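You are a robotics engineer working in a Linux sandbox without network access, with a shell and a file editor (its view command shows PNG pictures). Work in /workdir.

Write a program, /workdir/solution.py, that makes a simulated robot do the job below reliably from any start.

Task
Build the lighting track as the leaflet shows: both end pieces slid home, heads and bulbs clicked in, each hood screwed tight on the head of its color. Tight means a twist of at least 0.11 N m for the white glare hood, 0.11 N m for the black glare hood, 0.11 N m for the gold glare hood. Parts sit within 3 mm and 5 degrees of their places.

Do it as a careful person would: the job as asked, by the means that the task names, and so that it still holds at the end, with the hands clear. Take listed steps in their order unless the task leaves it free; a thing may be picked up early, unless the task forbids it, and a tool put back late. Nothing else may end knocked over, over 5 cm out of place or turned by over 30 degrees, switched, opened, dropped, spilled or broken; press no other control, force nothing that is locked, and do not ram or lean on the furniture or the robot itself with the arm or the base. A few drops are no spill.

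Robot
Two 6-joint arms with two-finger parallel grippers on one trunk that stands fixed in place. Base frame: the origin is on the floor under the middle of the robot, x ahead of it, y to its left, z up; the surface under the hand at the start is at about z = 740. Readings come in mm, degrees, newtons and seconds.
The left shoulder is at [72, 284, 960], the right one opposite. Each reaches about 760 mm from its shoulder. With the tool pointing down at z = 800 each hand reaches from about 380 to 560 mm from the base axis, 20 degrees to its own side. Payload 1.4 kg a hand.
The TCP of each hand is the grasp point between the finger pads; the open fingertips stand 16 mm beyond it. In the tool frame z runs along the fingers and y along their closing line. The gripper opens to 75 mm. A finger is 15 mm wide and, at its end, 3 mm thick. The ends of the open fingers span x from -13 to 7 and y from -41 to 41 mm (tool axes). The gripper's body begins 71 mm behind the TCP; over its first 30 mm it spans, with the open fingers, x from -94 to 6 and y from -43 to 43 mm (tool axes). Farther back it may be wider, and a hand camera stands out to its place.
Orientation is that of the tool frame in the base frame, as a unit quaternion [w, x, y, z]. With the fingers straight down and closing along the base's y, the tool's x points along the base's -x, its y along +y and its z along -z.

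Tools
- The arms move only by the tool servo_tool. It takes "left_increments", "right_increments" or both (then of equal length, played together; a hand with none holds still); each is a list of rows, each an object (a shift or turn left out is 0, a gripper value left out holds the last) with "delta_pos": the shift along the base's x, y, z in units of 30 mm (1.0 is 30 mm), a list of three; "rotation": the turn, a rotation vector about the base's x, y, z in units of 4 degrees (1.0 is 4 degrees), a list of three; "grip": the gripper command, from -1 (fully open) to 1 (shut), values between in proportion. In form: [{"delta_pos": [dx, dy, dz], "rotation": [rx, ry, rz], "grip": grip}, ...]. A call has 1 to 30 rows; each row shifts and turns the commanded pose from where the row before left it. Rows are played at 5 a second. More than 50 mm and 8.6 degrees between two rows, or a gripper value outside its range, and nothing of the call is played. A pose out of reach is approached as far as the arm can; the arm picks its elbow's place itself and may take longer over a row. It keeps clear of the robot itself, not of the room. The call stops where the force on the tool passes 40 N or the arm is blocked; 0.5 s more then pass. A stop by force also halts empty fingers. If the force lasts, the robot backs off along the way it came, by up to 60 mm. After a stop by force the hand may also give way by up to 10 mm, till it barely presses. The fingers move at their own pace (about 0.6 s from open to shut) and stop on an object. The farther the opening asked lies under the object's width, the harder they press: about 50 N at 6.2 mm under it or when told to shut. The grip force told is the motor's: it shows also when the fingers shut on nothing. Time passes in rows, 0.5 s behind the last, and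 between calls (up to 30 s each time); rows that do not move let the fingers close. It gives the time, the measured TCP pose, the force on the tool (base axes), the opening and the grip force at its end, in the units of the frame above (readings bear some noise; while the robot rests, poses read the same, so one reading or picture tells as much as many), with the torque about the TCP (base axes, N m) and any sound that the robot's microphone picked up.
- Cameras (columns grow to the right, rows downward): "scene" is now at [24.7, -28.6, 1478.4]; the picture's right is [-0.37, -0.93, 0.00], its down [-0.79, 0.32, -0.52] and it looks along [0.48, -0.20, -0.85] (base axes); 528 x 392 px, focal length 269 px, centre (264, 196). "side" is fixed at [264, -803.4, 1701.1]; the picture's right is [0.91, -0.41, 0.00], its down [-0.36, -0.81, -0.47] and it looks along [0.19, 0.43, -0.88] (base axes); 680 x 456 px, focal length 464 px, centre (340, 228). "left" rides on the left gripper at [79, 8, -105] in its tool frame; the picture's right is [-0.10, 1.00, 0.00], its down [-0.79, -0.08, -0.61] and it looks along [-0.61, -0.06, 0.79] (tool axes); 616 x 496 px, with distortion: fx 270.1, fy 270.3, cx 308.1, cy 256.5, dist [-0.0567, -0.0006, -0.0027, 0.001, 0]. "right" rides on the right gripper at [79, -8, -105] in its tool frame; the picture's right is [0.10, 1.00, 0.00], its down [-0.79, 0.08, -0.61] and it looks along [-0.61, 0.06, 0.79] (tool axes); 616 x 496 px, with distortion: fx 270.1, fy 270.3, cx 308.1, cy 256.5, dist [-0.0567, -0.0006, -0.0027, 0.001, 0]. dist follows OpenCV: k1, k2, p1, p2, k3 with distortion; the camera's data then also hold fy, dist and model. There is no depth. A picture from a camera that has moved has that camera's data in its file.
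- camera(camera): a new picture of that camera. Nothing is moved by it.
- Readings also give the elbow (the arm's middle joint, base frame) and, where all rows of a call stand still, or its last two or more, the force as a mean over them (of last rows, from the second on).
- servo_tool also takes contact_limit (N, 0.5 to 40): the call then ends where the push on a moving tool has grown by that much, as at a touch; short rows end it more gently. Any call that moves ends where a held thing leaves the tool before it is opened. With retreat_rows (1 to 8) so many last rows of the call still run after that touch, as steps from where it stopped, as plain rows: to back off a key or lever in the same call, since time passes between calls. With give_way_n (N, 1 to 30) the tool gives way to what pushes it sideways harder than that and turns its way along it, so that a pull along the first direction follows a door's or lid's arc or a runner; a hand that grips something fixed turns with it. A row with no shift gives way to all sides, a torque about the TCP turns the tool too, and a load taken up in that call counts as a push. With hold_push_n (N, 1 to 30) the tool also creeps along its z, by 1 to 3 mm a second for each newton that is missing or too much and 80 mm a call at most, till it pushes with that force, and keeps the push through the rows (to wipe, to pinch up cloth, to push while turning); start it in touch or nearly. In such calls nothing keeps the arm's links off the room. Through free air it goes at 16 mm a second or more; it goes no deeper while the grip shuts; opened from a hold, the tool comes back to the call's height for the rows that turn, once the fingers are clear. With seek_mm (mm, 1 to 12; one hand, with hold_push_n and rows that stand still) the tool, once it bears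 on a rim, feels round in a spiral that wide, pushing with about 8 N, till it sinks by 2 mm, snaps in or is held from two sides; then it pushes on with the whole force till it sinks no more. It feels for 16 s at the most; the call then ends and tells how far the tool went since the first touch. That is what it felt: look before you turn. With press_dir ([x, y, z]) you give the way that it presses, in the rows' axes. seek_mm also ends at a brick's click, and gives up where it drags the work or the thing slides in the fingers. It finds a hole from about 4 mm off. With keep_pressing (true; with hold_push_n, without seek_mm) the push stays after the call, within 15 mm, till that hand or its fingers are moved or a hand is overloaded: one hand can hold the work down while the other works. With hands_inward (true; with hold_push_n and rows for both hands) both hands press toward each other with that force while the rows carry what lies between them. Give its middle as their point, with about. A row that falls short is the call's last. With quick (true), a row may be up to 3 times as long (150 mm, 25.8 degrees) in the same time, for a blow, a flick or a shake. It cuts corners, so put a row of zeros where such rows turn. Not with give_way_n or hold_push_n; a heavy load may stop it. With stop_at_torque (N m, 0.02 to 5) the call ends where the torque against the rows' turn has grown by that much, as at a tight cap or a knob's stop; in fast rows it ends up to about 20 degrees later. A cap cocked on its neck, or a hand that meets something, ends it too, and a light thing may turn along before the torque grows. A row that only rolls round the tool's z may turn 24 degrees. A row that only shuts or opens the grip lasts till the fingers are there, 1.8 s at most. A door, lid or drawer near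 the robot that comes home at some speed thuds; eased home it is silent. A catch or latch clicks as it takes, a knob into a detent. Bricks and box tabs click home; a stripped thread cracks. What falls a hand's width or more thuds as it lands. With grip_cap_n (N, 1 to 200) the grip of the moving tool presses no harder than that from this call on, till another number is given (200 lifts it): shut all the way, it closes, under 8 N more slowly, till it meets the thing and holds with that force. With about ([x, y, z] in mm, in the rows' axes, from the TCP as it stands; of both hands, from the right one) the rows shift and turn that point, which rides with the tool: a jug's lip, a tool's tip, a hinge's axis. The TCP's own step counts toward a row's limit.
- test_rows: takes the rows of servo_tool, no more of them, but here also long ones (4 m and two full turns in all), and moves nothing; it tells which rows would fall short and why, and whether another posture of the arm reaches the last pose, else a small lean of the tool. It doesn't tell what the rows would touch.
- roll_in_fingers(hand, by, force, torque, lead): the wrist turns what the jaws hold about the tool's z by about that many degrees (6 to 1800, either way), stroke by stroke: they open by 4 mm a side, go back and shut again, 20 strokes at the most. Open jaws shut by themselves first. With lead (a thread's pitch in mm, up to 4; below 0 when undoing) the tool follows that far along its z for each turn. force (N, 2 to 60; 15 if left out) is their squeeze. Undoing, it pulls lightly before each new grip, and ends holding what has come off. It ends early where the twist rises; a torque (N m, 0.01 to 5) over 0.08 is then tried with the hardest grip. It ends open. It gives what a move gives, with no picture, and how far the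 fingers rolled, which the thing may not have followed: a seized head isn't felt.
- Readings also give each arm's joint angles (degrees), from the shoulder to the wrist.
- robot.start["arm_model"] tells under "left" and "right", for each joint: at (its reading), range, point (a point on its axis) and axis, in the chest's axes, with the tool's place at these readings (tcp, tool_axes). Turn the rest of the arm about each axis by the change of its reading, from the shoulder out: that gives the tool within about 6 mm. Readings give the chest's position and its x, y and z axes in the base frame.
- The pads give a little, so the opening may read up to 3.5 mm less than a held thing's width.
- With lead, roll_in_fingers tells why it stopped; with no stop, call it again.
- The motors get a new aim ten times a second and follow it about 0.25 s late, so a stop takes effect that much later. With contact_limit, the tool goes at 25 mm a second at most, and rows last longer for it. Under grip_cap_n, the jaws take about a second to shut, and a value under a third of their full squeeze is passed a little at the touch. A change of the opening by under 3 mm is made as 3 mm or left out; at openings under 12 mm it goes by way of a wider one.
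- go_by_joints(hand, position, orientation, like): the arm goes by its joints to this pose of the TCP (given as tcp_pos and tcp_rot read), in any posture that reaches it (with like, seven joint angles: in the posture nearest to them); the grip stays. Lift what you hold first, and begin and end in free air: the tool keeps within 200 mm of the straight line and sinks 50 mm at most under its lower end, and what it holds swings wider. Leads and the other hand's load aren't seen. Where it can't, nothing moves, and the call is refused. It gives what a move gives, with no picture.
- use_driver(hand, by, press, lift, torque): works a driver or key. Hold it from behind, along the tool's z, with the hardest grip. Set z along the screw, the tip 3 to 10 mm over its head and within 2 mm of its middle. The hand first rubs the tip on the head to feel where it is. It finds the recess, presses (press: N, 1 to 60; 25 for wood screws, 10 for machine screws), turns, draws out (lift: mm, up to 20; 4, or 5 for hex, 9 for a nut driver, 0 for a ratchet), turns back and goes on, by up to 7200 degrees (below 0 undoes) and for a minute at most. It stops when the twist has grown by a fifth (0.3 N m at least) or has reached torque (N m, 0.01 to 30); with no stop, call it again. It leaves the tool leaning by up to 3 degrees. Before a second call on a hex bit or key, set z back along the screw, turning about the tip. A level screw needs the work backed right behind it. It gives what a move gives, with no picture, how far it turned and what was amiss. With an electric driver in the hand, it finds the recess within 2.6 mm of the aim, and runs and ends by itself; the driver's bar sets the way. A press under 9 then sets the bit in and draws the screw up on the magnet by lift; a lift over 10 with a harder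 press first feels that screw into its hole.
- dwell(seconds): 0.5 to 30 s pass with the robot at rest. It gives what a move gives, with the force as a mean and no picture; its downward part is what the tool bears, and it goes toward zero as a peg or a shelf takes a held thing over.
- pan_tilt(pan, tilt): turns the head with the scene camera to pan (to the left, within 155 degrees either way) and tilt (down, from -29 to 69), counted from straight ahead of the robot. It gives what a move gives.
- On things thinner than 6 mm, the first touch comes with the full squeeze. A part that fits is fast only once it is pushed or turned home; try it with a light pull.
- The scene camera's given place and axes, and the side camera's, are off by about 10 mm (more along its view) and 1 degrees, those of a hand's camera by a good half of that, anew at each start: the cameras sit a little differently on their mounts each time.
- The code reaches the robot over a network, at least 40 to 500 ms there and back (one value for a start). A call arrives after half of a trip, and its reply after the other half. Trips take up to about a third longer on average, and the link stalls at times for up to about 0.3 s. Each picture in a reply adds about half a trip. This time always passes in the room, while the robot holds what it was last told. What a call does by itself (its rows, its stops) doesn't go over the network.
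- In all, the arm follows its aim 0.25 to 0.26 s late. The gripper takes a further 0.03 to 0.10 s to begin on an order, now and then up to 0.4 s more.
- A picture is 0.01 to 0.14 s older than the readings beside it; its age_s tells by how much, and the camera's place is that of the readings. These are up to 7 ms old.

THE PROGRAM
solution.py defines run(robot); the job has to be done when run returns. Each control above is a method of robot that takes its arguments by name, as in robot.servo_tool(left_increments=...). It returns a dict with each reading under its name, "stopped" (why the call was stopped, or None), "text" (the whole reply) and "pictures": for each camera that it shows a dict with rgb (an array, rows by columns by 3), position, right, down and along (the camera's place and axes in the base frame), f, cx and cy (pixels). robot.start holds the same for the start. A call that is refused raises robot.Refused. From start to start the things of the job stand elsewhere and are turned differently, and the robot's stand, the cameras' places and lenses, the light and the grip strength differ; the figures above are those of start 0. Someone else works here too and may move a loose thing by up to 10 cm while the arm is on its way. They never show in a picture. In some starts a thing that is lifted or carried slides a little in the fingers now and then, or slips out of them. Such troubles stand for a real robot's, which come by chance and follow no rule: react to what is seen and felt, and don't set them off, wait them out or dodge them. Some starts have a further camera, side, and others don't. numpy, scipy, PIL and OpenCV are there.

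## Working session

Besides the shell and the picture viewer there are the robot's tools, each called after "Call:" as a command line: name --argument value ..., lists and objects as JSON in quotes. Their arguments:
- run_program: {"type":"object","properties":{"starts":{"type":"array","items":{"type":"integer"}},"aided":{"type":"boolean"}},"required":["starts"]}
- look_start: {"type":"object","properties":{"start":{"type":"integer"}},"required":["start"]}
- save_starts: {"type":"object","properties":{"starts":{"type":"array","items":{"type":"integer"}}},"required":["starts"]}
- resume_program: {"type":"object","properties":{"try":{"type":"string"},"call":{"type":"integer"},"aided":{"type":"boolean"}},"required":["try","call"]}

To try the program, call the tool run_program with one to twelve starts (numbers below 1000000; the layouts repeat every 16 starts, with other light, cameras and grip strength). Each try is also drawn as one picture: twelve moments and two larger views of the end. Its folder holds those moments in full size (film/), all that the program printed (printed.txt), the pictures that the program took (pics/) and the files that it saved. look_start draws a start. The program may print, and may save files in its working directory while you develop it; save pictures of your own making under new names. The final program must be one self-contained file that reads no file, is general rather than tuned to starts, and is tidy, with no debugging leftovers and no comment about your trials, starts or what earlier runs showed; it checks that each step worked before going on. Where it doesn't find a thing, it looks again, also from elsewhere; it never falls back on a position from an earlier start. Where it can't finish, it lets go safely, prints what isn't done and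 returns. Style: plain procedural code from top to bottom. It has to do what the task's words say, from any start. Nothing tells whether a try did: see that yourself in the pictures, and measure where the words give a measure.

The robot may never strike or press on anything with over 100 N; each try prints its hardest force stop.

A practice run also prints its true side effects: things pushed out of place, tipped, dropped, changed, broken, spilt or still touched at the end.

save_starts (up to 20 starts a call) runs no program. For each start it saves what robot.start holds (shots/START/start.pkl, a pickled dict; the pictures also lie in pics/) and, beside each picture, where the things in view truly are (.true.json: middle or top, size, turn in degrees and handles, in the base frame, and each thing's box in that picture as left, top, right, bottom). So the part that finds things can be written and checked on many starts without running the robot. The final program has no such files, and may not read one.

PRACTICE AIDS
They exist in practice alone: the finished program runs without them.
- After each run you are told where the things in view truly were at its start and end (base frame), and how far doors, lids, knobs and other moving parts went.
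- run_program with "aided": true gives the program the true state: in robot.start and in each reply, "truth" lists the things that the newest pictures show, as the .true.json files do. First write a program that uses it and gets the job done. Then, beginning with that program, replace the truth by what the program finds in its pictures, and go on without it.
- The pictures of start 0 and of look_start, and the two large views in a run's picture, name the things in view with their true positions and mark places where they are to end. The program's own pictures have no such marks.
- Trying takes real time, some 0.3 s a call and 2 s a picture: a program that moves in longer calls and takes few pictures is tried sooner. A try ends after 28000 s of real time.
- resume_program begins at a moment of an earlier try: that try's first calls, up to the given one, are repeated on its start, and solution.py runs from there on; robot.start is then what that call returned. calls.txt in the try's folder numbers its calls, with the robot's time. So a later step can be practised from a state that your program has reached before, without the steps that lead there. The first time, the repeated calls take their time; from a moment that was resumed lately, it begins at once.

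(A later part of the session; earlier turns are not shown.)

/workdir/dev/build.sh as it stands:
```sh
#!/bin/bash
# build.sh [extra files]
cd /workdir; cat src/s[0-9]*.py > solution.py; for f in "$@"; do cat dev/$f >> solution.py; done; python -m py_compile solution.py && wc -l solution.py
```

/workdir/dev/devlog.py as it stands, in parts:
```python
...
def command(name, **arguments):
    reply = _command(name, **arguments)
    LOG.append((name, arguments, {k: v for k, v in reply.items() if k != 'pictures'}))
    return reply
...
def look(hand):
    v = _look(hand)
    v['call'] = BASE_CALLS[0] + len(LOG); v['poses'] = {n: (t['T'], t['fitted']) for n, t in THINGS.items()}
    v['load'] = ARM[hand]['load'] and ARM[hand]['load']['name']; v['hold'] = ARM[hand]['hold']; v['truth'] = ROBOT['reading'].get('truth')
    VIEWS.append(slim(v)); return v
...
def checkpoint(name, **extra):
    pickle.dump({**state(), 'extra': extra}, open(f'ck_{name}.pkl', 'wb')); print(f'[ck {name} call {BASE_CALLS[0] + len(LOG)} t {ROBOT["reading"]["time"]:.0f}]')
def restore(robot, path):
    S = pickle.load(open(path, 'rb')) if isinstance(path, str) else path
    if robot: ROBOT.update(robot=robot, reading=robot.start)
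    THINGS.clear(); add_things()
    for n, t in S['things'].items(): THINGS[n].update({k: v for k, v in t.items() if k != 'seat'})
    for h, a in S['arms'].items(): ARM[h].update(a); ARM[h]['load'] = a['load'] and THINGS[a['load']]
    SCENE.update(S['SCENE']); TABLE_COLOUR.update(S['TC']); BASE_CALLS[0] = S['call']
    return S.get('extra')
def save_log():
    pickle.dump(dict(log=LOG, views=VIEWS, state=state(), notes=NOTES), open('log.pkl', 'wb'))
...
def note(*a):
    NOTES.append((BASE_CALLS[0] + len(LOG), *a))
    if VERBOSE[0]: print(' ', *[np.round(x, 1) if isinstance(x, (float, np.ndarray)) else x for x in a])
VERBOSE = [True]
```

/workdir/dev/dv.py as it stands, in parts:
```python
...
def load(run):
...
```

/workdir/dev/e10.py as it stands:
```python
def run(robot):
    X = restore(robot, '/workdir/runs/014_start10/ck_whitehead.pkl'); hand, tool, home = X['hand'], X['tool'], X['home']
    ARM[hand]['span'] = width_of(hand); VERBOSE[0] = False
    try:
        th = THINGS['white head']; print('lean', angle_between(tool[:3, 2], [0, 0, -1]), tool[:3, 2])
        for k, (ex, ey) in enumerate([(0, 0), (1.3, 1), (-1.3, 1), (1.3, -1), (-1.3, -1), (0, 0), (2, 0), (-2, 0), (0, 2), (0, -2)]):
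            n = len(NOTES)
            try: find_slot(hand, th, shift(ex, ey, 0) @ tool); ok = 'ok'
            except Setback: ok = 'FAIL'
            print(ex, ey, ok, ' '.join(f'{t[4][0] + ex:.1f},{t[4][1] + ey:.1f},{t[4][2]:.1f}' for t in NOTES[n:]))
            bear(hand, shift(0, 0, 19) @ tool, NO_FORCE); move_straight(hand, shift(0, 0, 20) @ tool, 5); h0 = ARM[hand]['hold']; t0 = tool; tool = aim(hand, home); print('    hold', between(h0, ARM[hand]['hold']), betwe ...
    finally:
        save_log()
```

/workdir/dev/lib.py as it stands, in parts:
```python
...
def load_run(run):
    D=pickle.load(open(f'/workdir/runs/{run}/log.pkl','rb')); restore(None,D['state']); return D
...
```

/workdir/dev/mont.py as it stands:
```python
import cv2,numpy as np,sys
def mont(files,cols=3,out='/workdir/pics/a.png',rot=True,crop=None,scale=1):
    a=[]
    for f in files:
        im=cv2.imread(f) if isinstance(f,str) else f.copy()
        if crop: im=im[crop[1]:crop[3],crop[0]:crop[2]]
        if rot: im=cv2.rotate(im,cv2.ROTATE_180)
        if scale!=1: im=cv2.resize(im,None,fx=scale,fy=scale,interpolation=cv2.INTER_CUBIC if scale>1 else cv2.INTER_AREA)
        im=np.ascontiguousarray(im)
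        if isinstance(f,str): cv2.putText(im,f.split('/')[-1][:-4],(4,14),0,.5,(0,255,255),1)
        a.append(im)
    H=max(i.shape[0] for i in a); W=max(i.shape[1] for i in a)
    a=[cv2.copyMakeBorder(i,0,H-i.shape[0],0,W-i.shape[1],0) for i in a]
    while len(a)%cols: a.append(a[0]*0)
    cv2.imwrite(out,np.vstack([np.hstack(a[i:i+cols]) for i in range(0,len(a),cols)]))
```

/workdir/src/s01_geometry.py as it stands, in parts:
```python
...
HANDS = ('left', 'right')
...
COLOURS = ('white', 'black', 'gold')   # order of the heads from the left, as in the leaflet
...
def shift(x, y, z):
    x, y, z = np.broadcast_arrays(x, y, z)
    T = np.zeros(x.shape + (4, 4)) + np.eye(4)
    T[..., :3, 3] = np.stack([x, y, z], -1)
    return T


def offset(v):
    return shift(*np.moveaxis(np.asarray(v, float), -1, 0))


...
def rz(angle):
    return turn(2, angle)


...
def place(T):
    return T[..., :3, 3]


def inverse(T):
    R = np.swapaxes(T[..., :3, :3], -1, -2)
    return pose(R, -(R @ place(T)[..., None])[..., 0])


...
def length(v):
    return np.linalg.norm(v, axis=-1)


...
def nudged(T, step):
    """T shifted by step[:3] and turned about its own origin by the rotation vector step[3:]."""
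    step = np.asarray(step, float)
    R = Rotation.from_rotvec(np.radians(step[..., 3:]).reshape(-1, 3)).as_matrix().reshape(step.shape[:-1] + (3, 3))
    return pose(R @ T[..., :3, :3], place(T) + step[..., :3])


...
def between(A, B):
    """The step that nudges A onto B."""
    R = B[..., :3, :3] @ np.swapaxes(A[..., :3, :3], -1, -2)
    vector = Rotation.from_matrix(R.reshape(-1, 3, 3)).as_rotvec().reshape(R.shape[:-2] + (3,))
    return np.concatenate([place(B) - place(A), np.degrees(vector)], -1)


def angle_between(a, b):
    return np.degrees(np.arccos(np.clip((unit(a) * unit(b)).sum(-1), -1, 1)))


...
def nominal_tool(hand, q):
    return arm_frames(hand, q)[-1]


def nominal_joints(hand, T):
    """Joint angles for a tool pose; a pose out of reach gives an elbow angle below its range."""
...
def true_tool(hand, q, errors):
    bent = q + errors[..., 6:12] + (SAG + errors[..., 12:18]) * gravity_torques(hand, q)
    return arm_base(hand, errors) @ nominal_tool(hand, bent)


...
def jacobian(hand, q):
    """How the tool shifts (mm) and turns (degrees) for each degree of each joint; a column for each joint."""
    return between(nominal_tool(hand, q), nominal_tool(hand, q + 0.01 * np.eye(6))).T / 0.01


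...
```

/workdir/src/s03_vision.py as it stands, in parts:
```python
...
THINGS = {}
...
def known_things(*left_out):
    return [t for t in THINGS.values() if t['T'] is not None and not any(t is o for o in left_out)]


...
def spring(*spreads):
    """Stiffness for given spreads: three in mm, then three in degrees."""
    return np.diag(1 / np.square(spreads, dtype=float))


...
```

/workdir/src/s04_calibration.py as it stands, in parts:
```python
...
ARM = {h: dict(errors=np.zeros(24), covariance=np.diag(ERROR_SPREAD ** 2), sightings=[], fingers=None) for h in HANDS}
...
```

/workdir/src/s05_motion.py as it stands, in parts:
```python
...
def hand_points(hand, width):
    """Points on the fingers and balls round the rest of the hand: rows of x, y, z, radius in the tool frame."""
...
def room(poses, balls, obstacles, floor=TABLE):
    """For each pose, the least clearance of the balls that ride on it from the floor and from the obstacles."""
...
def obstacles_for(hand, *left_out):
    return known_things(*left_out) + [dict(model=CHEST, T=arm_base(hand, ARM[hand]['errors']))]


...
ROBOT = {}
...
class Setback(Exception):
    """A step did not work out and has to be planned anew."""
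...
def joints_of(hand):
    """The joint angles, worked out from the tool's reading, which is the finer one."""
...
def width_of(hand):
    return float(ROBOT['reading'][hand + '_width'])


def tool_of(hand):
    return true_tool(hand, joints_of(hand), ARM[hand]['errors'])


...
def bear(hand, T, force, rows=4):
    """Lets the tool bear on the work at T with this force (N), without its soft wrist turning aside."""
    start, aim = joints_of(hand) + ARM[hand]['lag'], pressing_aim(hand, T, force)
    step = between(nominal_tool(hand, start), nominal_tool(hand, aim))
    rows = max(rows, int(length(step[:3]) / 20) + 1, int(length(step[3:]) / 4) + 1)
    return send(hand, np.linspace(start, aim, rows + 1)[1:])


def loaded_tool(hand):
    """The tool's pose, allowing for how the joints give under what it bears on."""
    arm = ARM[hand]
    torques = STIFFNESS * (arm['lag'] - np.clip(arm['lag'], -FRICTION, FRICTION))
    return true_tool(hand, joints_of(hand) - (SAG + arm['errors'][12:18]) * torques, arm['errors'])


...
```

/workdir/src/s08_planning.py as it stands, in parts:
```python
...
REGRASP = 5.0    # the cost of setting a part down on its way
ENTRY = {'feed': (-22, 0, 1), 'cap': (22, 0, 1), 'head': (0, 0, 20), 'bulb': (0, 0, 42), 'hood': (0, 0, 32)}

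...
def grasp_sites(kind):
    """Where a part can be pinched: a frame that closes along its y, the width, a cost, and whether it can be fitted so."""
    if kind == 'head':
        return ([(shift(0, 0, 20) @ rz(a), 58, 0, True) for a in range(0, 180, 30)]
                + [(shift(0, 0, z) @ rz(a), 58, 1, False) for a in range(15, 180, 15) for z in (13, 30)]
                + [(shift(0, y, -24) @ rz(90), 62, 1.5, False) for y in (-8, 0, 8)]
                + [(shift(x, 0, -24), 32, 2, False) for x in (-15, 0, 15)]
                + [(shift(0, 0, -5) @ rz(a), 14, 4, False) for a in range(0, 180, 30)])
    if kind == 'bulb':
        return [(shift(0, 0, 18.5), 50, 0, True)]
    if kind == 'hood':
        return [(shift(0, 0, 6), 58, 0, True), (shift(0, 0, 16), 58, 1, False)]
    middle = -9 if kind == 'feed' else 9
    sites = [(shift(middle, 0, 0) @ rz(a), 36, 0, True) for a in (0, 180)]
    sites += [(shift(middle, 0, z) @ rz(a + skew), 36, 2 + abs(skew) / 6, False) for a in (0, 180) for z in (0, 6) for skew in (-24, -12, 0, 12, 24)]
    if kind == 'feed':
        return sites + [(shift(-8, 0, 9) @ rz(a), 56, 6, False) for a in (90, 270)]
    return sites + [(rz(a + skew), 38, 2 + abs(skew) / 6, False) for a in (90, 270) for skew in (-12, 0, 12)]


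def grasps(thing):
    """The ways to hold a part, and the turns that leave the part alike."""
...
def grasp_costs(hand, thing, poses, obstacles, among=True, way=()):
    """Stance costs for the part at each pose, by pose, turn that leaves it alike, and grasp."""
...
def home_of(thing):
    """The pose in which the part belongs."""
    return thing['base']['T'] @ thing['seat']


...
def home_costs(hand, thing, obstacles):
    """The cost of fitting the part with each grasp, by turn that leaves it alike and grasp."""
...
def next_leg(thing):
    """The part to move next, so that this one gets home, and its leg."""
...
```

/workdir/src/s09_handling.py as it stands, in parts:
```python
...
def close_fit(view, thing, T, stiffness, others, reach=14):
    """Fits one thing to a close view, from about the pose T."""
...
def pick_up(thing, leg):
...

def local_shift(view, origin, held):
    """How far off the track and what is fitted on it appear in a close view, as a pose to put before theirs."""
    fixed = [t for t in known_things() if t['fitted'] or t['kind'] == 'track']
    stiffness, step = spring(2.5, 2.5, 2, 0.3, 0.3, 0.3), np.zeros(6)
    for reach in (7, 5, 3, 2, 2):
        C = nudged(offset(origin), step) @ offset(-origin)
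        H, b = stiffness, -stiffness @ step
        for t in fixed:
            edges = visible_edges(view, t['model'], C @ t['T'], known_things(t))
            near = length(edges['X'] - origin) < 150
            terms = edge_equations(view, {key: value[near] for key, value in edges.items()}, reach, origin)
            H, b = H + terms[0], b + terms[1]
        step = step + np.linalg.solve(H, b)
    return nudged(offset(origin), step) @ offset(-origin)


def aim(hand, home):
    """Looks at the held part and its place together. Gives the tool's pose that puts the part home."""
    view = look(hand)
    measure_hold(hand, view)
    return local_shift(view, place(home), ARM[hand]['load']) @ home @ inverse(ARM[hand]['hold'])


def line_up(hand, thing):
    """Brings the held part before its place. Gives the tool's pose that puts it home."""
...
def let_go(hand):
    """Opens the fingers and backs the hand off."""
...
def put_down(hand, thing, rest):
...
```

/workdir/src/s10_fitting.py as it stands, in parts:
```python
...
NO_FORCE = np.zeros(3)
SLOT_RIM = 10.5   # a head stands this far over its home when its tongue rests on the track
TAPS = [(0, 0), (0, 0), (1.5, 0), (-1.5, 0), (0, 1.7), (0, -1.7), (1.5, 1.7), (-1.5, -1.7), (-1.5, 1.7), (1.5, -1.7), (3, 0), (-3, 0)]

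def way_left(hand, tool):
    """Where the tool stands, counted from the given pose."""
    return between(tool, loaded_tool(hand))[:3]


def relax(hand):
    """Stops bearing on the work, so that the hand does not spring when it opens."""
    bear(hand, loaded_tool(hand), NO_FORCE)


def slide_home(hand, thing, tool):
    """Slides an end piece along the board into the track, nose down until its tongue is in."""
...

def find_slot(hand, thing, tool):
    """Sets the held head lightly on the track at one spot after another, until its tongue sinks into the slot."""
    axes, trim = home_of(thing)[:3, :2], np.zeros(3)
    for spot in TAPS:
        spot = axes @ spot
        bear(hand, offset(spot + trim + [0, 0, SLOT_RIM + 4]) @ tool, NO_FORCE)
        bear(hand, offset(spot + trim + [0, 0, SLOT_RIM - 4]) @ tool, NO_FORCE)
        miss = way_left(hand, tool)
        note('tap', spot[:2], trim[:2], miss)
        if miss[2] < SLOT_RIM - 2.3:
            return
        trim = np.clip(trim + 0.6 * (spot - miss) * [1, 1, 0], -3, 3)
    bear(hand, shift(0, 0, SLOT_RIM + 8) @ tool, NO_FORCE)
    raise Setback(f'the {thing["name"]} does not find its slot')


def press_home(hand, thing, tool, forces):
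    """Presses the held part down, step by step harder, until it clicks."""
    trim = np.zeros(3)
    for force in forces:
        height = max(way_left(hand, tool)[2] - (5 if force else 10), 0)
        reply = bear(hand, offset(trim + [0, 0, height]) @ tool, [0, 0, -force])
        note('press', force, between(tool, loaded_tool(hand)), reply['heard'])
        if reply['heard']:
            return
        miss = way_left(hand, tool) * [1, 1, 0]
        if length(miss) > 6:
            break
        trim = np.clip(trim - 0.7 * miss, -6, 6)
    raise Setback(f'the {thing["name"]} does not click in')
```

```bash
cd /workdir; cat dev/t22.py; cat > dev/t25.py <<'E'
exec(open('/workdir/dev/lib.py').read())
D=load_run(sys.argv[1]); hand=sys.argv[2]; X=pickle.load(open(sys.argv[3],'rb')); tool=X['extra']['tool']; lag=X['arms'][hand]['lag']
aim_=None; q0=None
for i,(n,kw,r) in enumerate(D['log'][:int(sys.argv[4])]):
    if n!='servo_tool': continue
    ROBOT['reading']=r; q=joints_of(hand)
    if aim_ is None:
        # reconstruct from the checkpoint
        R0=pickle.load(open('/workdir/runs/014_start10/log.pkl','rb')); 
        rr=[x for x in R0['log'] if 'left_tcp_pos' in x[2]]; base=R0['state']['call']-len(R0['log'])
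        ROBOT['reading']=R0['log'][X['call']-base-1][2]; q0=joints_of(hand); aim_=nominal_tool(hand,q0+lag); a0=q0+lag
    for row in kw[hand+'_increments']: aim_=nudged(aim_,np.r_[np.array(row.get('delta_pos',[0,0,0]))*30,np.array(row.get('rotation',[0,0,0]))*4])
    a=nominal_joints(hand,aim_)
    print(i,'da',(a-a0).round(2),'lag',(a-q).round(2),'aim',between(tool,true_tool(hand,a,ARM[hand]['errors']))[:3].round(1),'is',between(tool,true_tool(hand,q,ARM[hand]['errors']))[:3].round(1),np.round(r[hand+'_contact_force']).astype(int)); a0=a
print(q); print(jacobian(hand,q))
E
python dev/t25.py 017_start10 left runs/014_start10/ck_whitehead.pkl 48
```

```text
exec(open('/workdir/dev/lib.py').read())
np.set_printoptions(precision=2,suppress=True,linewidth=250)
L=[]
for run,n in eval(sys.argv[3]):
    L+=pickle.load(open(f'/workdir/runs/{run}_start10/log.pkl','rb'))['log'][:n]
st=pickle.load(open('/workdir/shots/10/start.pkl','rb'))
h='left'; ROBOT['reading']=st; C=nominal_tool(h,joints_of(h)); qp=joints_of(h); ap=qp
for i,(name,kw,r) in enumerate(L):
    if name!='servo_tool' or h+'_increments' not in kw: continue
    for row in kw[h+'_increments']: C=nudged(C,np.r_[np.array(row.get('delta_pos',[0,0,0]))*30,np.array(row.get('rotation',[0,0,0]))*4])
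    ROBOT['reading']=r; q=joints_of(h); a=nominal_joints(h,C)
    if int(sys.argv[1])<=i+1<=int(sys.argv[2]): print(i+1,len(kw[h+'_increments']),'dq',(q-qp).round(2),'lag',(a-q).round(2))
    qp,ap=q,a
0 da [-0.26  0.48  0.79 -1.61 -0.87 -1.19] lag [ 0.12  0.08  0.35 -0.58 -0.28 -0.73] aim [-0.2  0.2 14.6] is [-0.5  1.1 16.1] [-1 -1  2]
1 da [ 0.    0.97  0.91 -1.88  0.    0.  ] lag [ 0.2   0.32  0.41 -1.1  -0.18 -0.66] aim [-0.2  0.2  6.6] is [-1.8  1.   9.2] [-3 -1  7]
2 da [ 0.15 -0.87 -1.03  1.88  0.06  0.14] lag [ 0.16 -0.44  0.13  0.29 -0.22 -0.58] aim [ 0.5 -0.5 14.6] is [ 1.3  1.  12.9] [ 0  0 -4]
3 da [ 0.    0.97  0.91 -1.87  0.    0.  ] lag [ 0.07  0.34  0.18 -0.68 -0.14 -0.56] aim [ 0.5 -0.5  6.6] is [-0.6 -0.4  8.7] [0 0 2]
4 da [-0.28 -0.82 -1.1   1.94 -0.11 -0.26] lag [ 0.03 -0.29 -0.    0.3  -0.3  -0.82] aim [ 0.8  1.2 14.6] is [ 1.2  1.7 13.1] [ 0  0 -5]
5 da [ 0.    0.96  0.91 -1.87  0.    0.  ] lag [ 0.1   0.24  0.26 -0.78 -0.09 -0.78] aim [0.8 1.2 6.6] is [-0.4  1.1  8.4] [-1 -1  3]
6 da [ 0.48 -1.09 -0.74  1.78  0.19  0.44] lag [ 0.1  -0.36  0.03  0.39 -0.04 -0.34] aim [ 0.9 -1.6 14.6] is [ 1.8 -0.8 13. ] [ 2  1 -4]
7 da [ 0.    0.97  0.91 -1.87  0.    0.  ] lag [ 0.06  0.01  0.51 -0.94 -0.03 -0.35] aim [ 0.9 -1.6  6.6] is [ 0.3 -1.5  8.1] [0 1 2]
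8 da [-0.35 -1.36 -0.42  1.81 -0.14 -0.32] lag [ 0.03 -0.38  0.07  0.39 -0.12 -0.63] aim [-1.5 -0.2 14.6] is [-0.4  0.1 13.1] [ 1  0 -4]
9 da [ 0.    0.97  0.92 -1.88  0.    0.  ] lag [ 0.08  0.28  0.48 -1.16 -0.1  -0.68] aim [-1.6 -0.2  6.6] is [-2.8 -0.3  9.3] [-4 -1  6]
10 da [ 0.14 -0.3  -1.77  2.04  0.06  0.13] lag [ 0.22 -0.06  0.21  0.38  0.04 -0.49] aim [ 2.  -0.1 14.6] is [ 4.4  1.4 15.6] [-5 -1 -2]
11 da [ 0.    0.96  0.91 -1.87  0.    0.  ] lag [ 0.01  0.11  0.33 -0.96 -0.1  -0.51] aim [ 2.  -0.1  6.6] is [ 0.4 -0.6  7.8] [-2 -1  2]
12 da [-0.16 -1.87 -0.96  2.84 -0.06 -0.14] lag [ 0.17 -0.57  0.08  0.57 -0.08 -0.61] aim [-0.2  0.2 19.1] is [ 1.3  1.4 16.7] [ 2 -2 -4]
13 da [ 0.08 -0.33 -0.24  0.73 -0.55 -0.45] lag [ 0.04 -0.32  0.    0.67 -0.66 -0.56] aim [-0.6 -1.7 21.5] is [ 1.1  0.5 20.3] [ 3  1 -3]
15 da [-0.03  1.14  0.19 -1.19  0.62  1.06] lag [-0.05  0.14  0.07 -0.44 -0.12  0.36] aim [ 0.6 -0.2 15.1] is [-0.5 -0.2 15.8] [-4 -1 -1]
16 da [ 0.    0.96  0.92 -1.87  0.    0.  ] lag [-0.08  0.12  0.22 -0.56 -0.13  0.33] aim [ 0.6 -0.2  7.1] is [ 0.  -0.2  8.3] [-2  0  2]
17 da [ 0.11 -1.77 -1.08  2.83  0.04  0.1 ] lag [ 0.06 -0.4  -0.04  0.55  0.01  0.54] aim [-0.7 -1.2 19.6] is [ 0.5 -0.2 17.7] [ 0  0 -5]
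18 da [ 0.08 -0.33 -0.24  0.73  0.55  0.45] lag [ 0.   -0.6   0.39  0.07  0.33  0.45] aim [-1.8 -0.7 21.9] is [-0.  -0.9 20.4] [ 1  0 -5]
20 da [-0.21  0.53  0.95 -1.37 -0.73 -1.2 ] lag [-0.16 -0.2   0.36 -0.72 -0.23 -0.61] aim [-2.8 -1.  15.8] is [-3.7 -2.  15.6] [-3  0 -1]
21 da [ 0.    0.96  0.93 -1.88  0.    0.  ] lag [-0.13  0.09  0.46 -0.77 -0.15 -0.6 ] aim [-2.8 -1.   7.8] is [-2.8 -1.8  9.7] [0 0 0]
22 da [-0.14 -0.75 -1.2   1.95 -0.06 -0.13] lag [ 0.05 -0.49  0.33  0.19 -0.17 -0.56] aim [-2.   0.1 15.8] is [-0.3  0.9 14.7] [-1 -1 -5]
23 da [ 0.    0.95  0.93 -1.87  0.    0.  ] lag [ 0.03  0.    0.46 -0.66 -0.22 -0.55] aim [-2.   0.1  7.8] is [-2.   0.5  9.3] [1 0 4]
24 da [-0.18 -0.83 -1.09  1.93 -0.07 -0.17] lag [ 0.01 -0.38  0.17  0.39 -0.27 -0.58] aim [-1.7  1.2 15.8] is [ 0.   2.1 14.7] [ 1 -1 -4]
25 da [ 0.    0.95  0.93 -1.87  0.    0.  ] lag [ 0.12  0.    0.48 -0.67 -0.29 -0.45] aim [-1.7  1.2  7.8] is [-1.7  2.5  9.4] [-1 -1  2]
26 da [ 0.63 -1.12 -0.7   1.75  0.25  0.59] lag [ 0.2  -0.42  0.28  0.25  0.    0.02] aim [-1.5 -2.4 15.8] is [ 0.2 -0.8 14.9] [ 0  1 -5]
27 da [ 0.    0.95  0.93 -1.87  0.    0.  ] lag [ 0.19 -0.04  0.58 -0.88 -0.11 -0.05] aim [-1.5 -2.4  7.8] is [-1.9 -1.1  9.4] [0 0 4]
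28 da [-0.27 -1.19 -0.63  1.84 -0.11 -0.25] lag [ 0.07 -0.57  0.16  0.56 -0.18 -0.19] aim [-3.1 -1.3 15.8] is [-1.1  0.  13.8] [ 1 -1 -4]
29 da [ 0.    0.96  0.93 -1.88  0.    0.  ] lag [ 0.08  0.07  0.43 -0.72 -0.13 -0.16] aim [-3.1 -1.3  7.8] is [-3.4 -0.6  9.5] [-1  0  3]
30 da [ 0.11 -0.26 -1.81  2.05  0.04  0.1 ] lag [ 0.18 -0.16  0.12  0.51 -0.07 -0.1 ] aim [ 0.5 -1.  15.8] is [ 2.6  0.9 15.9] [-4 -1 -2]
31 da [ 0.    0.95  0.92 -1.86  0.    0.  ] lag [ 0.09 -0.09  0.52 -0.67 -0.13 -0.16] aim [ 0.5 -1.   7.8] is [ 0.7 -0.1  9.1] [0 0 1]
32 da [-0.43 -1.57 -0.13  1.75 -0.17 -0.39] lag [ 0.1  -0.71  0.42  0.48 -0.37 -0.59] aim [-3.3  0.5 15.8] is [-0.5  2.5 14.1] [ 2 -1 -5]
33 da [ 0.    0.96  0.93 -1.88  0.    0.  ] lag [ 0.17 -0.12  0.65 -0.84 -0.19 -0.42] aim [-3.3  0.5  7.8] is [-3.2  1.8  9.3] [-2 -1  5]
34 da [ 0.71 -0.54 -1.45  1.9   0.28  0.65] lag [ 0.22 -0.56  0.22  0.55  0.05  0.15] aim [-0.1 -2.8 15.8] is [ 2.2 -0.9 14.1] [-1  1 -4]
35 da [ 0.    0.95  0.92 -1.87  0.    0.  ] lag [ 0.22 -0.25  0.71 -0.62  0.1   0.16] aim [-0.1 -2.8  7.8] is [ 1.1 -1.3  9.1] [0 0 2]
36 da [-0.14 -1.78  0.12  1.68 -0.06 -0.13] lag [ 0.15 -0.54  0.67  0.2   0.05  0.08] aim [-4.4 -3.1 15.8] is [-0.6 -1.3 16.1] [ 6  1 -3]
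37 da [ 0.    0.96  0.93 -1.89  0.    0.  ] lag [ 0.15  0.    0.46 -0.7  -0.08  0.01] aim [-4.4 -3.1  7.8] is [-4.6 -2.   9.3] [0 0 2]
38 da [-0.37  0.01 -2.16  2.18 -0.15 -0.34] lag [ 0.06 -0.25  0.32  0.44 -0.14 -0.34] aim [-0.2  0.1 15.8] is [ 2.9  1.5 16.3] [-4 -2 -3]
39 da [ 0.    0.95  0.92 -1.87  0.    0.  ] lag [ 0.02 -0.14  0.59 -0.55 -0.15 -0.34] aim [-0.2  0.1  7.8] is [0.9 0.8 9.2] [-1  0  1]
40 da [-0.42 -1.28 -0.51  1.83 -0.17 -0.39] lag [ 0.13 -0.48  0.15  0.52 -0.35 -0.56] aim [-2.4  1.9 15.8] is [-0.7  3.9 14.2] [ 1 -1 -4]
41 da [ 0.    0.95  0.93 -1.87  0.    0.  ] lag [ 0.18 -0.01  0.61 -0.88 -0.31 -0.49] aim [-2.4  1.9  7.8] is [-2.7  3.6  9.7] [-1  0  3]
42 da [ 1.13 -1.19 -0.61  1.68  0.45  1.05] lag [ 0.16 -0.46  0.22  0.35 -0.05  0.36] aim [-1.9 -4.5 15.8] is [-0.2 -2.6 14.5] [ 1  0 -5]
43 da [ 0.    0.96  0.93 -1.88  0.    0.  ] lag [ 0.19 -0.11  0.63 -0.79  0.01  0.39] aim [-1.9 -4.5  7.8] is [-1.6 -2.9  9.4] [0 0 2]
44 da [-0.66 -1.4  -1.43  2.89 -0.26 -0.61] lag [ 0.18 -0.6   0.36  0.27 -0.15 -0.07] aim [-2.8 -1.  19.8] is [-1.   1.1 18.3] [ 0  0 -4]
45 da [ 0.23  0.14 -0.3   0.14  0.09  0.21] lag [ 0.27 -0.49  0.27  0.34 -0.08  0.11] aim [-1.5 -2.  20.3] is [ 0.2  0.5 19.1] [-2  0 -4]
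46 da [ 0.08 -0.33 -0.24  0.73  0.55  0.45] lag [ 0.2  -0.64  0.21  0.37  0.32  0.35] aim [-2.7 -1.5 22.6] is [-1.1 -0.5 20.3] [ 0  0 -5]
[-13.82  12.53 120.73  22.87  86.29  -8.  ]
[[ 1.4  -1.76 -6.13 -4.02 -0.66  0.07]
 [-6.02 -0.43 -1.51 -0.99  2.83 -0.77]
 [ 0.   -5.83 -4.83 -1.   -0.07  0.  ]
 [-0.   -0.24 -0.24 -0.24  0.89 -0.41]
 [-0.    0.97  0.97  0.97  0.22 -0.03]
 [-1.   -0.   -0.   -0.    0.4   0.91]]
```

```bash
cd /workdir; python - <<'E'
p='/workdir/src/s10_fitting.py'; s=open(p).read()
s=s.replace("SLOT_RIM - 4]","SLOT_RIM - 7]").replace("SLOT_RIM - 2.3","SLOT_RIM - 3").replace("trim + 0.6 * (spot - miss) * [1, 1, 0], -3, 3","trim + 0.25 * (spot - miss) * [1, 1, 0], -1.5, 1.5")
open(p,'w').write(s)
E
dev/build.sh devlog.py e10.py
```

```text
1845 solution.py
```

Call:
resume_program --try "014_start10" --call 180 --aided true

```text
start 10: the program crashed; ended at 586 s after 97 calls; force stops 0; side effects: tk head0 is still touched; picture: runs/018_start10/film.png
truly, at the start (base frame, mm): power feed middle [220.0, 436.0, 753.0], turned 8.0 degrees; end cap middle [356.0, -64.0, 753.0], turned -49.0 degrees; white track head middle [330.0, 218.0, 766.0], turned -150.0 degrees; black track head middle [595.0, 501.0, 766.0], turned -21.0 degrees; gold track head middle [353.0, 705.0, 766.0], turned -137.0 degrees; spot bulb middle [597.0, 220.0, 765.0], turned -138.0 degrees; spot bulb middle [502.0, 358.0, 765.0], turned -91.0 degrees; spot bulb middle [213.0, 185.0, 765.0], turned -154.0 degrees; white glare hood middle [532.0, -187.0, 763.0], turned 55.0 degrees; black glare hood middle [607.0, -69.0, 763.0], turned 66.0 degrees; gold glare hood middle [342.0, -214.0, 763.0], turned 120.0 degrees; bulb block middle [540.0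, 206.0, 751.0], turned -87.0 degrees; head block middle [511.0, 540.0, 751.0], turned -90.0 degrees
truly, at the end (base frame, mm): power feed middle [411.0, 480.0, 765.0], turned -90.0 degrees; end cap middle [412.0, 77.0, 765.0], turned -90.0 degrees; white track head middle [409.0, 381.0, 830.0], turned 82.0 degrees; black track head middle [595.0, 501.0, 766.0], turned -21.0 degrees; gold track head middle [353.0, 705.0, 766.0], turned -137.0 degrees; spot bulb middle [597.0, 220.0, 765.0], turned -138.0 degrees; spot bulb middle [502.0, 358.0, 765.0], turned -91.0 degrees; spot bulb middle [213.0, 185.0, 765.0], turned -154.0 degrees; white glare hood middle [532.0, -187.0, 763.0], turned 55.0 degrees; black glare hood middle [607.0, -69.0, 763.0], turned 66.0 degrees; gold glare hood middle [342.0, -214.0, 763.0], turned 120.0 degrees; head block middle [511.0, 540.0, 751.0], turned -90.0 degrees; bulb block middle [540.0, 206.0, 751.0], turned -87.0 degrees; leaflet middle [788.0, 223.0, 873.0], turned -92.0 degrees
lean 24.863105510760825 [ 0.4 -0.  -0.9]
0 0 FAIL 0.8,1.2,9.9 -1.2,-0.1,9.7 -1.4,1.6,9.5 0.5,-0.9,9.6 -0.9,0.5,10.0 1.2,-0.2,9.3 -2.3,2.5,9.8 1.1,-1.2,9.0 -1.4,-1.0,9.8 2.2,1.0,9.6 -0.0,1.9,10.0 0.9,-2.8,10.3
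    hold [ 3.6  0.  -2.6  0.1  5.5 -0.2] [ 1.9 -0.6 -1.1  0.  -5.5 -0.1]
1.3 1 ok -2.8,1.1,6.8
    hold [-2.  -0.1  1.4  0.2 -1.7  0.5] [-1.9  0.5  0.4 -0.2  1.5  0.6]
-1.3 1 FAIL -2.2,-0.5,9.0 -3.2,-0.7,9.8 -1.1,1.6,9.9 -2.1,-1.2,9.5 -3.8,0.2,9.8 -0.0,1.1,9.8 -2.5,2.1,8.5 0.4,-0.4,8.9 -4.3,-1.1,8.7 0.1,2.7,9.1 -1.4,3.2,8.0 -0.4,-1.1,8.6
    hold [ 5.3  0.2 -5.6  0.1 16.4  0.9] [  0.8  -1.1  -2.7  -0.  -16.3   0.8]
1.3 -1 ok -5.4,-0.7,2.5
    hold [ 4.3 -0.1 -5.8  1.2 17.6  1. ] [ -0.8  -1.1  -1.8   0.6 -17.6   1.5]
-1.3 -1 ok 0.5,-0.8,3.7
    hold [  2.9   0.6 -11.3   3.3  20.5   1.2] [  2.3   1.6  -3.3   1.7 -20.1   3.8]
0 0 FAIL 21.9,5.3,30.5 21.4,4.7,31.8 21.9,6.9,31.3 21.3,2.8,31.9 19.7,3.5,32.5 22.6,5.2,30.3 20.3,8.2,32.5 22.9,3.4,30.2 19.6,3.1,32.1 22.5,7.2,30.0 21.1,9.7,32.0 22.2,1.4,32.1
Traceback (most recent call last):
  File "solution.py", line 1843, in run
    bear(hand, shift(0, 0, 19) @ tool, NO_FORCE); move_straight(hand, shift(0, 0, 20) @ tool, 5); h0 = ARM[hand]['hold']; t0 = tool; tool = aim(hand, home); print('    hold', between(h0, ARM[hand]['hold']), between(t0, tool))
                                                  ~~~~~~~~~~~~~^^^^^^^^^^^^^^^^^^^^^^^^^^^^^^^^^
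  File "solution.py", line 926, in move_straight
    return play(hand, paced(hand, line_to(hand, T), pace), **options)
                                  ~~~~~~~^^^^^^^^^
  File "solution.py", line 921, in line_to
    raise Setback('a pose is out of reach')
<run_path>.Setback: a pose is out of reach
```

```bash
cd /workdir; python - <<'E'
p='/workdir/src/s10_fitting.py'; s=open(p).read()
a=s.index('def find_slot'); b=s.index('def press_home')
s=s[:a]+'''def hang_at(hand, T):
    """Lowers the tool to T from just above, over and over, until it comes out right. Gives the pose then aimed at."""
    aimed = shift(0, 0, -1.5) @ T
    for attempt in range(6):
        bear(hand, shift(0, 0, 7) @ aimed, NO_FORCE)
        bear(hand, aimed, NO_FORCE)
        miss = between(T, tool_of(hand))
        note('hang', miss)
        if length(miss[:2]) < 0.5 + 0.08 * attempt and abs(miss[2]) < 1 and length(miss[3:]) < 1 or attempt == 5:
            return aimed
        aimed = nudged(aimed, -0.65 * np.clip(miss, -2.5, 2.5))


def find_slot(hand, thing, home, tool):
    """Sets the held head lightly on the track at one spot after another, until its tongue sinks into the slot."""
    for spot in TAPS:
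        aimed = hang_at(hand, offset(home_of(thing)[:3, :2] @ spot + [0, 0, SLOT_RIM + 1.5]) @ tool)
        bear(hand, shift(0, 0, -3.5) @ aimed, NO_FORCE)
        note('touch', way_left(hand, tool))
        bear(hand, shift(0, 0, -5) @ aimed, [0, 0, -5])
        note('tap', way_left(hand, tool))
        if way_left(hand, tool)[2] < SLOT_RIM - 2.5:
            return tool
        bear(hand, shift(0, 0, 8) @ aimed, NO_FORCE)
        tool = aim(hand, home)
    raise Setback(f'the {thing["name"]} does not find its slot')


'''+s[b:]
s=s.replace("TAPS = [(0, 0), (0, 0), (1.5, 0), (-1.5, 0), (0, 1.7), (0, -1.7), (1.5, 1.7), (-1.5, -1.7), (-1.5, 1.7), (1.5, -1.7), (3, 0), (-3, 0)]","TAPS = [(0, 0), (1.2, 0), (-1.2, 0), (0, 1.2), (0, -1.2), (1.5, 1.5), (-1.5, -1.5), (-1.5, 1.5), (1.5, -1.5)]")
open(p,'w').write(s)
p='/workdir/src/s08_planning.py'; s=open(p).read()
s=s.replace("""        return ([(shift(0, 0, 20) @ rz(a), 58, 0, True) for a in range(0, 180, 30)]
""","""        return ([(shift(0, 0, -21) @ rz(90), 62, 0, True)]
                + [(shift(0, 0, 20) @ rz(a), 58, 1, False) for a in range(0, 180, 30)]
""").replace("for y in (-8, 0, 8)]","for y in (-8, 8)]")
open(p,'w').write(s)
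E
cat > dev/e10.py <<'E'
def fetch(th):
    while True:
        t, leg = next_leg(th); hand = leg['hand']; print(t['name'], hand, round(leg['cost'], 1), leg['rest'] is not None)
        fit = pick_up(t, leg); print(' hold', round(fit, 2), between(inverse(leg['grasp']), ARM[hand]['hold']), width_of(hand))
        if leg['rest'] is None: return hand
        put_down(hand, t, leg['rest'])
def run(robot):
    X = restore(robot, '/workdir/runs/011_start10/ck_endcap.pkl'); hand, tool, home = X['hand'], X['tool'], X['home']
    ARM[hand]['span'] = width_of(hand); VERBOSE[0] = False
    try:
        th = THINGS['end cap']; slide_home(hand, th, tool); print('cap', way_left(hand, tool)); relax(hand); let_go(hand); th.update(T=home, fitted=True); look(hand)
        th = THINGS['white head']; hand = fetch(th); tool, home = line_up(hand, th)
        command('dwell', seconds=0.5); checkpoint('whitehead', tool=tool, home=home, hand=hand)
        print('lean', angle_between(tool[:3, 2], [0, 0, -1]), tool[:3, 2])
        for k, (ex, ey) in enumerate([(0, 0), (1.5, 0), (-1.5, 0), (0, 1.5), (0, -1.5), (0, 0)]):
            n = len(NOTES); h0 = ARM[hand]['hold']
            try: find_slot(hand, th, home, shift(ex, ey, 0) @ tool); ok = 'ok'
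            except Setback: ok = 'FAIL'
            print(ex, ey, ok, ' '.join(f'{t[1][:2]}({t[2][0]:.1f},{t[2][1]:.1f},{t[2][2]:.1f})' for t in NOTES[n:])[:500])
            bear(hand, shift(0, 0, 20) @ tool, NO_FORCE); t0 = tool; tool = aim(hand, home); print('    hold', between(h0, ARM[hand]['hold']), between(t0, tool))
    finally:
        save_log()
E
dev/build.sh devlog.py e10.py; cat dev/t15.py; OMP_NUM_THREADS=1 python - <<'E'
exec(open('/workdir/dev/lib.py').read())
restore(None,'/workdir/runs/011_start10/ck_end.pkl'); restore(None,'/workdir/runs/011_start10/ck_endcap.pkl')
for h in HANDS: ARM[h]['load']=None
THINGS['end cap'].update(T=home_of(THINGS['end cap']),fitted=True)
for c in COLOURS:
    th=THINGS[c+' head']; g=grasps(th); print(g['final'].sum(), len(g['poses']))
    t,leg=next_leg(th); print(t['name'],leg['hand'],leg['cost'],leg['rest'] is not None,leg['width'],leg['grasp'][:3,2])
E
```

```text
1867 solution.py
exec(open('/workdir/dev/lib.py').read())
for s in sys.argv[1:]:
    load_found(s); t0=time.time(); out=[]
    for n in ORDER:
        th=THINGS[n]; txt=n+':'
        for _ in range(6):
            try: t,leg=next_leg(th)
            except Setback as e:
                txt+=' FAIL(take %s, fit %s)'%([round(grasp_costs(h,th,th['T'][None],obstacles_for(h,th)).min(),1) for h in HANDS],[round(home_costs(h,th,obstacles_for(h,th)).min(),1) for h in HANDS]); break
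            txt+=f" {'' if t is th else '['+t['name']+']'}{leg['hand'][0]}{leg['cost']:.0f}"
            if leg['rest'] is None: break
            t['T']=leg['rest']
        th.update(T=home_of(th),fitted=True); out.append(txt.replace('np.float64',''))
    print('start',s,place(THINGS['track']['T'])[:2].round(),round(time.time()-t0),'s |',' | '.join(out),flush=True)
36 998
white head left 9.850367688685814 True 58 [-0.   -0.97 -0.26]
36 998
black head left 8.679995699737153 True 62 [-0.   -0.71 -0.71]
36 998
gold head left 5.184816463706195 False 62 [-0.   -0.91 -0.42]
```

```bash
cd /workdir; OMP_NUM_THREADS=1 python - <<'E'
exec(open('/workdir/dev/lib.py').read())
restore(None,'/workdir/runs/011_start10/ck_endcap.pkl')
for h in HANDS: ARM[h]['load']=None
THINGS['end cap'].update(T=home_of(THINGS['end cap']),fitted=True)
np.set_printoptions(precision=1,linewidth=220)
for c in COLOURS:
    th=THINGS[c+' head']; g=grasps(th); f=g['final']; P=g['poses'][f]
    ang=np.degrees(np.arctan2(P[:,1,2],-P[:,2,2])); sel=abs(ang)<75
    print(c, ang[sel])
    for h in ('left',):
        ob=obstacles_for(h,th)
        print(' take',grasp_costs(h,th,th['T'][None],ob)[0][:,f][:,sel].min(0))
        print(' fit ',home_costs(h,th,ob)[:,f][:,sel].min(0))
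        print(' room at home',room(home_of(th)@P[sel],hand_points(h,75),ob))
        print(' room lying',room(th['T']@P[sel],hand_points(h,75),ob),room(th['T']@rz(180)@P[sel],hand_points(h,75),ob))
E
```

```text
white [ 65.  55.  45.  35.  25.  15.   5.  -5. -15. -25. -35. -45. -55. -65. -75.]
 take [inf inf inf inf inf inf inf inf inf inf inf inf inf inf inf]
 fit  [5.2 3.  2.6 2.1 1.6 1.1 0.7 0.6 1.2 inf inf inf inf inf inf]
 room at home [  4.3   3.9   3.7   3.9   4.3   5.    5.9   6.1   5.4   5.    4.8   4.9   3.3  -6.9 -26. ]
 room lying [-139.6 -130.5 -122.7 -110.8  -95.1  -76.   -54.2  -30.2   -4.9   -1.3   -1.    -0.2    0.6    1.3    1.3] [   0.7    0.1   -0.2   -0.3   -0.1  -19.9  -39.8  -58.2  -74.6  -89.5 -122.3 -151.7 -177.  -197.3 -212. ]
black [ 65.  55.  45.  35.  25.  15.   5.  -5. -15. -25. -35. -45. -55. -65. -75.]
 take [inf inf inf inf inf inf inf inf inf inf 0.8 0.4 inf inf inf]
 fit  [inf 3.1 2.6 2.1 1.6 1.1 0.7 0.6 1.1 inf inf inf inf inf inf]
 room at home [-15.8   3.9   3.7   3.9   4.3   5.    5.9   6.1   5.4   5.   -2.4 -12.4 -18.4 -23.3 -26. ]
 room lying [-139.6 -130.5 -122.7 -110.8  -95.1  -76.   -54.2  -30.2  -13.8   -1.    10.7   11.    11.6   12.5   13.3] [  12.7    7.3    5.8   -1.8  -21.1  -19.9  -39.8  -58.2  -74.6  -89.5 -122.3 -151.7 -177.  -197.3 -212. ]
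gold [ 65.  55.  45.  35.  25.  15.   5.  -5. -15. -25. -35. -45. -55. -65. -75.]
 take [0.6 inf inf inf inf inf inf inf inf inf inf inf 0.5 0.  0. ]
 fit  [4.6 3.  2.6 2.1 1.6 1.1 0.7 0.6 2.  inf inf inf inf inf inf]
 room at home [-15.8   3.9   3.7   3.9   4.3   5.    5.9   6.1   5.4   5.   -0.2 -11.7 -12.3 -16.3 -26. ]
 room lying [-139.6 -130.5 -122.7 -110.8  -95.1  -76.   -54.2  -30.2   -4.9   10.7   10.7   11.    11.6   12.5   13.3] [  12.7   12.1   11.8   11.7    0.9  -19.9  -39.8  -58.2  -74.6  -89.5 -122.3 -151.7 -177.  -197.3 -212. ]
```

```bash
cd /workdir; python - <<'E'
p='/workdir/src/s08_planning.py'; s=open(p).read()
s=s.replace("(shift(0, 0, 20) @ rz(a), 58, 1, False) for a in range(0, 180, 30)","(shift(0, 0, 20) @ rz(a), 58, 1, True) for a in range(0, 180, 30)")
open(p,'w').write(s)
E
cat > dev/e10.py <<'E'
def run(robot):
    X = restore(robot, '/workdir/runs/014_start10/ck_whitehead.pkl'); hand, tool, home = X['hand'], X['tool'], X['home']
    ARM[hand]['span'] = width_of(hand); VERBOSE[0] = False
    try:
        th = THINGS['white head']
        for k, (ex, ey) in enumerate([(0, 0), (1.5, 0), (-1.5, 0), (0, 1.5), (0, -1.5), (0, 0)]):
            n = len(NOTES); h0 = ARM[hand]['hold']
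            try: find_slot(hand, th, home, shift(ex, ey, 0) @ tool); ok = 'ok'
            except Setback: ok = 'FAIL'
            print(ex, ey, ok, ' '.join(f'{t[1][:2]}({t[2][0]:.1f},{t[2][1]:.1f},{t[2][2]:.1f})' for t in NOTES[n:])[:600])
            bear(hand, shift(0, 0, 20) @ tool, NO_FORCE); t0 = tool; tool = aim(hand, home); print('    hold', between(h0, ARM[hand]['hold']), between(t0, tool))
    finally:
        save_log()
E
dev/build.sh devlog.py e10.py
```

```text
1858 solution.py
```

Call:
resume_program --try "014_start10" --call 180 --aided true

```text
start 10: the program ran to its end; ended at 546 s after 78 calls; force stops 0; side effects: tk head0 is still touched; picture: runs/019_start10/film.png
truly, at the start (base frame, mm): power feed middle [220.0, 436.0, 753.0], turned 8.0 degrees; end cap middle [356.0, -64.0, 753.0], turned -49.0 degrees; white track head middle [330.0, 218.0, 766.0], turned -150.0 degrees; black track head middle [595.0, 501.0, 766.0], turned -21.0 degrees; gold track head middle [353.0, 705.0, 766.0], turned -137.0 degrees; spot bulb middle [597.0, 220.0, 765.0], turned -138.0 degrees; spot bulb middle [502.0, 358.0, 765.0], turned -91.0 degrees; spot bulb middle [213.0, 185.0, 765.0], turned -154.0 degrees; white glare hood middle [532.0, -187.0, 763.0], turned 55.0 degrees; black glare hood middle [607.0, -69.0, 763.0], turned 66.0 degrees; gold glare hood middle [342.0, -214.0, 763.0], turned 120.0 degrees; bulb block middle [540.0, 206.0, 751.0], turned -87.0 degrees; head block middle [511.0, 540.0, 751.0], turned -90.0 degrees
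truly, at the end (base frame, mm): power feed middle [411.0, 480.0, 765.0], turned -90.0 degrees; end cap middle [412.0, 77.0, 765.0], turned -90.0 degrees; white track head middle [413.0, 382.0, 821.0], turned 90.0 degrees; black track head middle [595.0, 501.0, 766.0], turned -21.0 degrees; gold track head middle [353.0, 705.0, 766.0], turned -137.0 degrees; spot bulb middle [597.0, 220.0, 765.0], turned -138.0 degrees; spot bulb middle [502.0, 358.0, 765.0], turned -91.0 degrees; spot bulb middle [213.0, 185.0, 765.0], turned -154.0 degrees; white glare hood middle [532.0, -187.0, 763.0], turned 55.0 degrees; black glare hood middle [607.0, -69.0, 763.0], turned 66.0 degrees; gold glare hood middle [342.0, -214.0, 763.0], turned 120.0 degrees; head block middle [511.0, 540.0, 751.0], turned -90.0 degrees; bulb block middle [540.0, 206.0, 751.0], turned -87.0 degrees; leaflet middle [788.0, 223.0, 873.0], turned -92.0 degrees
0 0 ok ha(-0.6,0.9,-0.1) ha(-1.1,1.0,0.0) ha(-0.9,0.5,-0.5) ha(0.6,0.5,-1.1) ha(0.6,-0.2,-0.1) to(1.4,0.6,9.2) ta(0.0,-1.0,5.5)
    hold [ 0.1 -0.   0.2  0.   0.5  0. ] [ 0.2  0.6  0.4 -0.1 -0.5  0.2]
1.5 0 ok ha(-1.0,1.2,-1.6) ha(0.0,-0.3,-0.3) to(-0.3,-0.8,8.3) ta(-0.2,0.3,5.7)
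    hold [ 0.3 -0.  -0.3  0.1  0.7  0.1] [-0.3 -0.2 -0.1  0.  -0.7  0.1]
-1.5 0 ok ha(-0.2,1.2,-1.8) ha(-0.4,1.1,-0.8) ha(0.1,0.3,-0.5) to(0.7,-0.0,9.7) ta(0.5,0.6,8.6) ha(-0.7,1.5,-2.9) ha(0.2,0.9,-1.8) ha(-0.1,0.1,0.4) to(-0.6,1.3,8.9) ta(0.1,2.2,4.6)
    hold [ 0.7 -0.1 -0.7  0.   0.9 -0.1] [ 0.9 -0.9 -0.7  0.2 -0.9 -0.2]
0 1.5 ok ha(0.1,0.7,-2.4) ha(-0.0,0.2,-1.9) ha(0.3,-0.0,-0.5) to(-0.3,0.3,8.0) ta(-0.9,0.2,5.4)
    hold [-0. -0.  0. -0. -0.  0.] [-0.2 -0.5 -0.1 -0.1 -0.2 -0.1]
0 -1.5 ok ha(0.1,0.6,-2.4) ha(0.0,0.8,-2.0) ha(0.3,0.1,-1.2) ha(0.1,1.0,1.0) ha(0.2,-0.0,0.1) to(-0.5,0.5,8.6) ta(0.1,1.5,4.5)
    hold [ 0.1  0.  -0.1 -0.   0.2 -0.1] [-0.3  1.4  0.2  0.  -0.3  0.1]
0 0 ok ha(-0.9,1.8,-2.9) ha(0.6,0.9,-2.6) ha(0.0,0.7,-0.4) ha(-0.1,0.4,-0.5) to(-0.4,-0.1,8.4) ta(-0.4,-0.7,5.4)
    hold [-0.1  0.   0.   0.1 -0.   0.1] [-0.2 -0.1  0.1 -0.   0.1  0.2]
```

```bash
cd /workdir; python - <<'E'
p='/workdir/src/s08_planning.py'; s=open(p).read()
a=s.index("        return ([(shift(0, 0, -21)"); b=s.index("                + [(shift(0, 0, z) @ rz(a), 58, 1, False)")
s=s[:a]+"        return ([(shift(0, 0, 20) @ rz(a), 58, 0, True) for a in range(0, 180, 30)]\n"+s[b:]
s=s.replace("for y in (-8, 8)]","for y in (-8, 0, 8)]").replace("'hood': (0, 0, 32)","'hood': (0, 0, 36)")
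open(p,'w').write(s)
p='/workdir/src/s10_fitting.py'; s=open(p).read()
a=s.index('def press_home')
s=s[:a]+'''def press_home(hand, thing, tool):
    """Presses the held part down, harder as long as it resists, until it clicks."""
    trim, force, height = np.zeros(3), 3, way_left(hand, tool)[2]
    while force < 31:
        reply = bear(hand, offset(trim + [0, 0, max(height - 3, -1)]) @ tool, [0, 0, -force])
        note('press', force, between(tool, loaded_tool(hand)), reply['heard'])
        if 'snap' in reply['heard']:
            return
        miss = way_left(hand, tool)
        if length(miss[:2]) > 6 or miss[2] < -5:
            break
        force += 0 if height - miss[2] > 2 else 3
        trim, height = np.clip(trim - 0.5 * miss * [1, 1, 0], -6, 6), miss[2]
    raise Setback(f'the {thing["name"]} does not click in')


def seat_miss(hand, thing, home):
    """Looks at a part that has been let go at its place. Gives the step from its home to where it is."""
    view = look(hand)
    seen = local_shift(view, place(home)) @ home
    fit = close_fit(view, thing, seen, spring(3, 3, 3, 3, 3, 3), known_things(thing), reach=8)
    note('seat', fit['support'], fit['purity'], between(seen, fit['T']))
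    return between(seen, fit['T'])
'''
open(p,'w').write(s)
p='/workdir/src/s09_handling.py'; s=open(p).read()
s=s.replace("def local_shift(view, origin, held):","def local_shift(view, origin):").replace("local_shift(view, place(home), ARM[hand]['load'])","local_shift(view, place(home))")
open(p,'w').write(s)
E
cat > dev/e10.py <<'E'
def fetch(th):
    while True:
        t, leg = next_leg(th); hand = leg['hand']; print(t['name'], hand, round(leg['cost'], 1), leg['rest'] is not None)
        fit = pick_up(t, leg); print(' hold', round(fit, 2), between(inverse(leg['grasp']), ARM[hand]['hold']), width_of(hand))
        if leg['rest'] is None: return hand
        put_down(hand, t, leg['rest'])
def run(robot):
    X = restore(robot, '/workdir/runs/014_start10/ck_whitehead.pkl'); hand, tool, home = X['hand'], X['tool'], X['home']
    ARM[hand]['span'] = width_of(hand); VERBOSE[0] = False
    try:
        for name in ('white head', 'black head', 'gold head', 'bulb 1', 'bulb 2', 'bulb 3', 'white hood'):
            th = THINGS[name]; n = len(NOTES)
            if name != 'white head':
                hand = fetch(th); tool, home = line_up(hand, th)
                command('dwell', seconds=0.5); checkpoint(name.replace(' ', ''), tool=tool, home=home, hand=hand)
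            if th['kind'] == 'hood': break
            try:
                if th['kind'] == 'head': tool = find_slot(hand, th, home, tool)
                else: hang_at(hand, shift(0, 0, 18) @ tool)
                press_home(hand, th, tool)
            finally:
                print(' ', ' '.join(t[1][0] for t in NOTES[n:]), ' '.join(f'{t[2]}N({t[3][0]:.1f},{t[3][1]:.1f},{t[3][2]:.1f}){t[4]}' for t in NOTES[n:] if t[1] == 'press'))
            relax(hand); let_go(hand); print('  seat', seat_miss(hand, th, home), np.round(NOTES[-1][2:4], 2)); th.update(T=home, fitted=True)
    finally:
        save_log()
E
dev/build.sh devlog.py e10.py
```

```text
1878 solution.py
```

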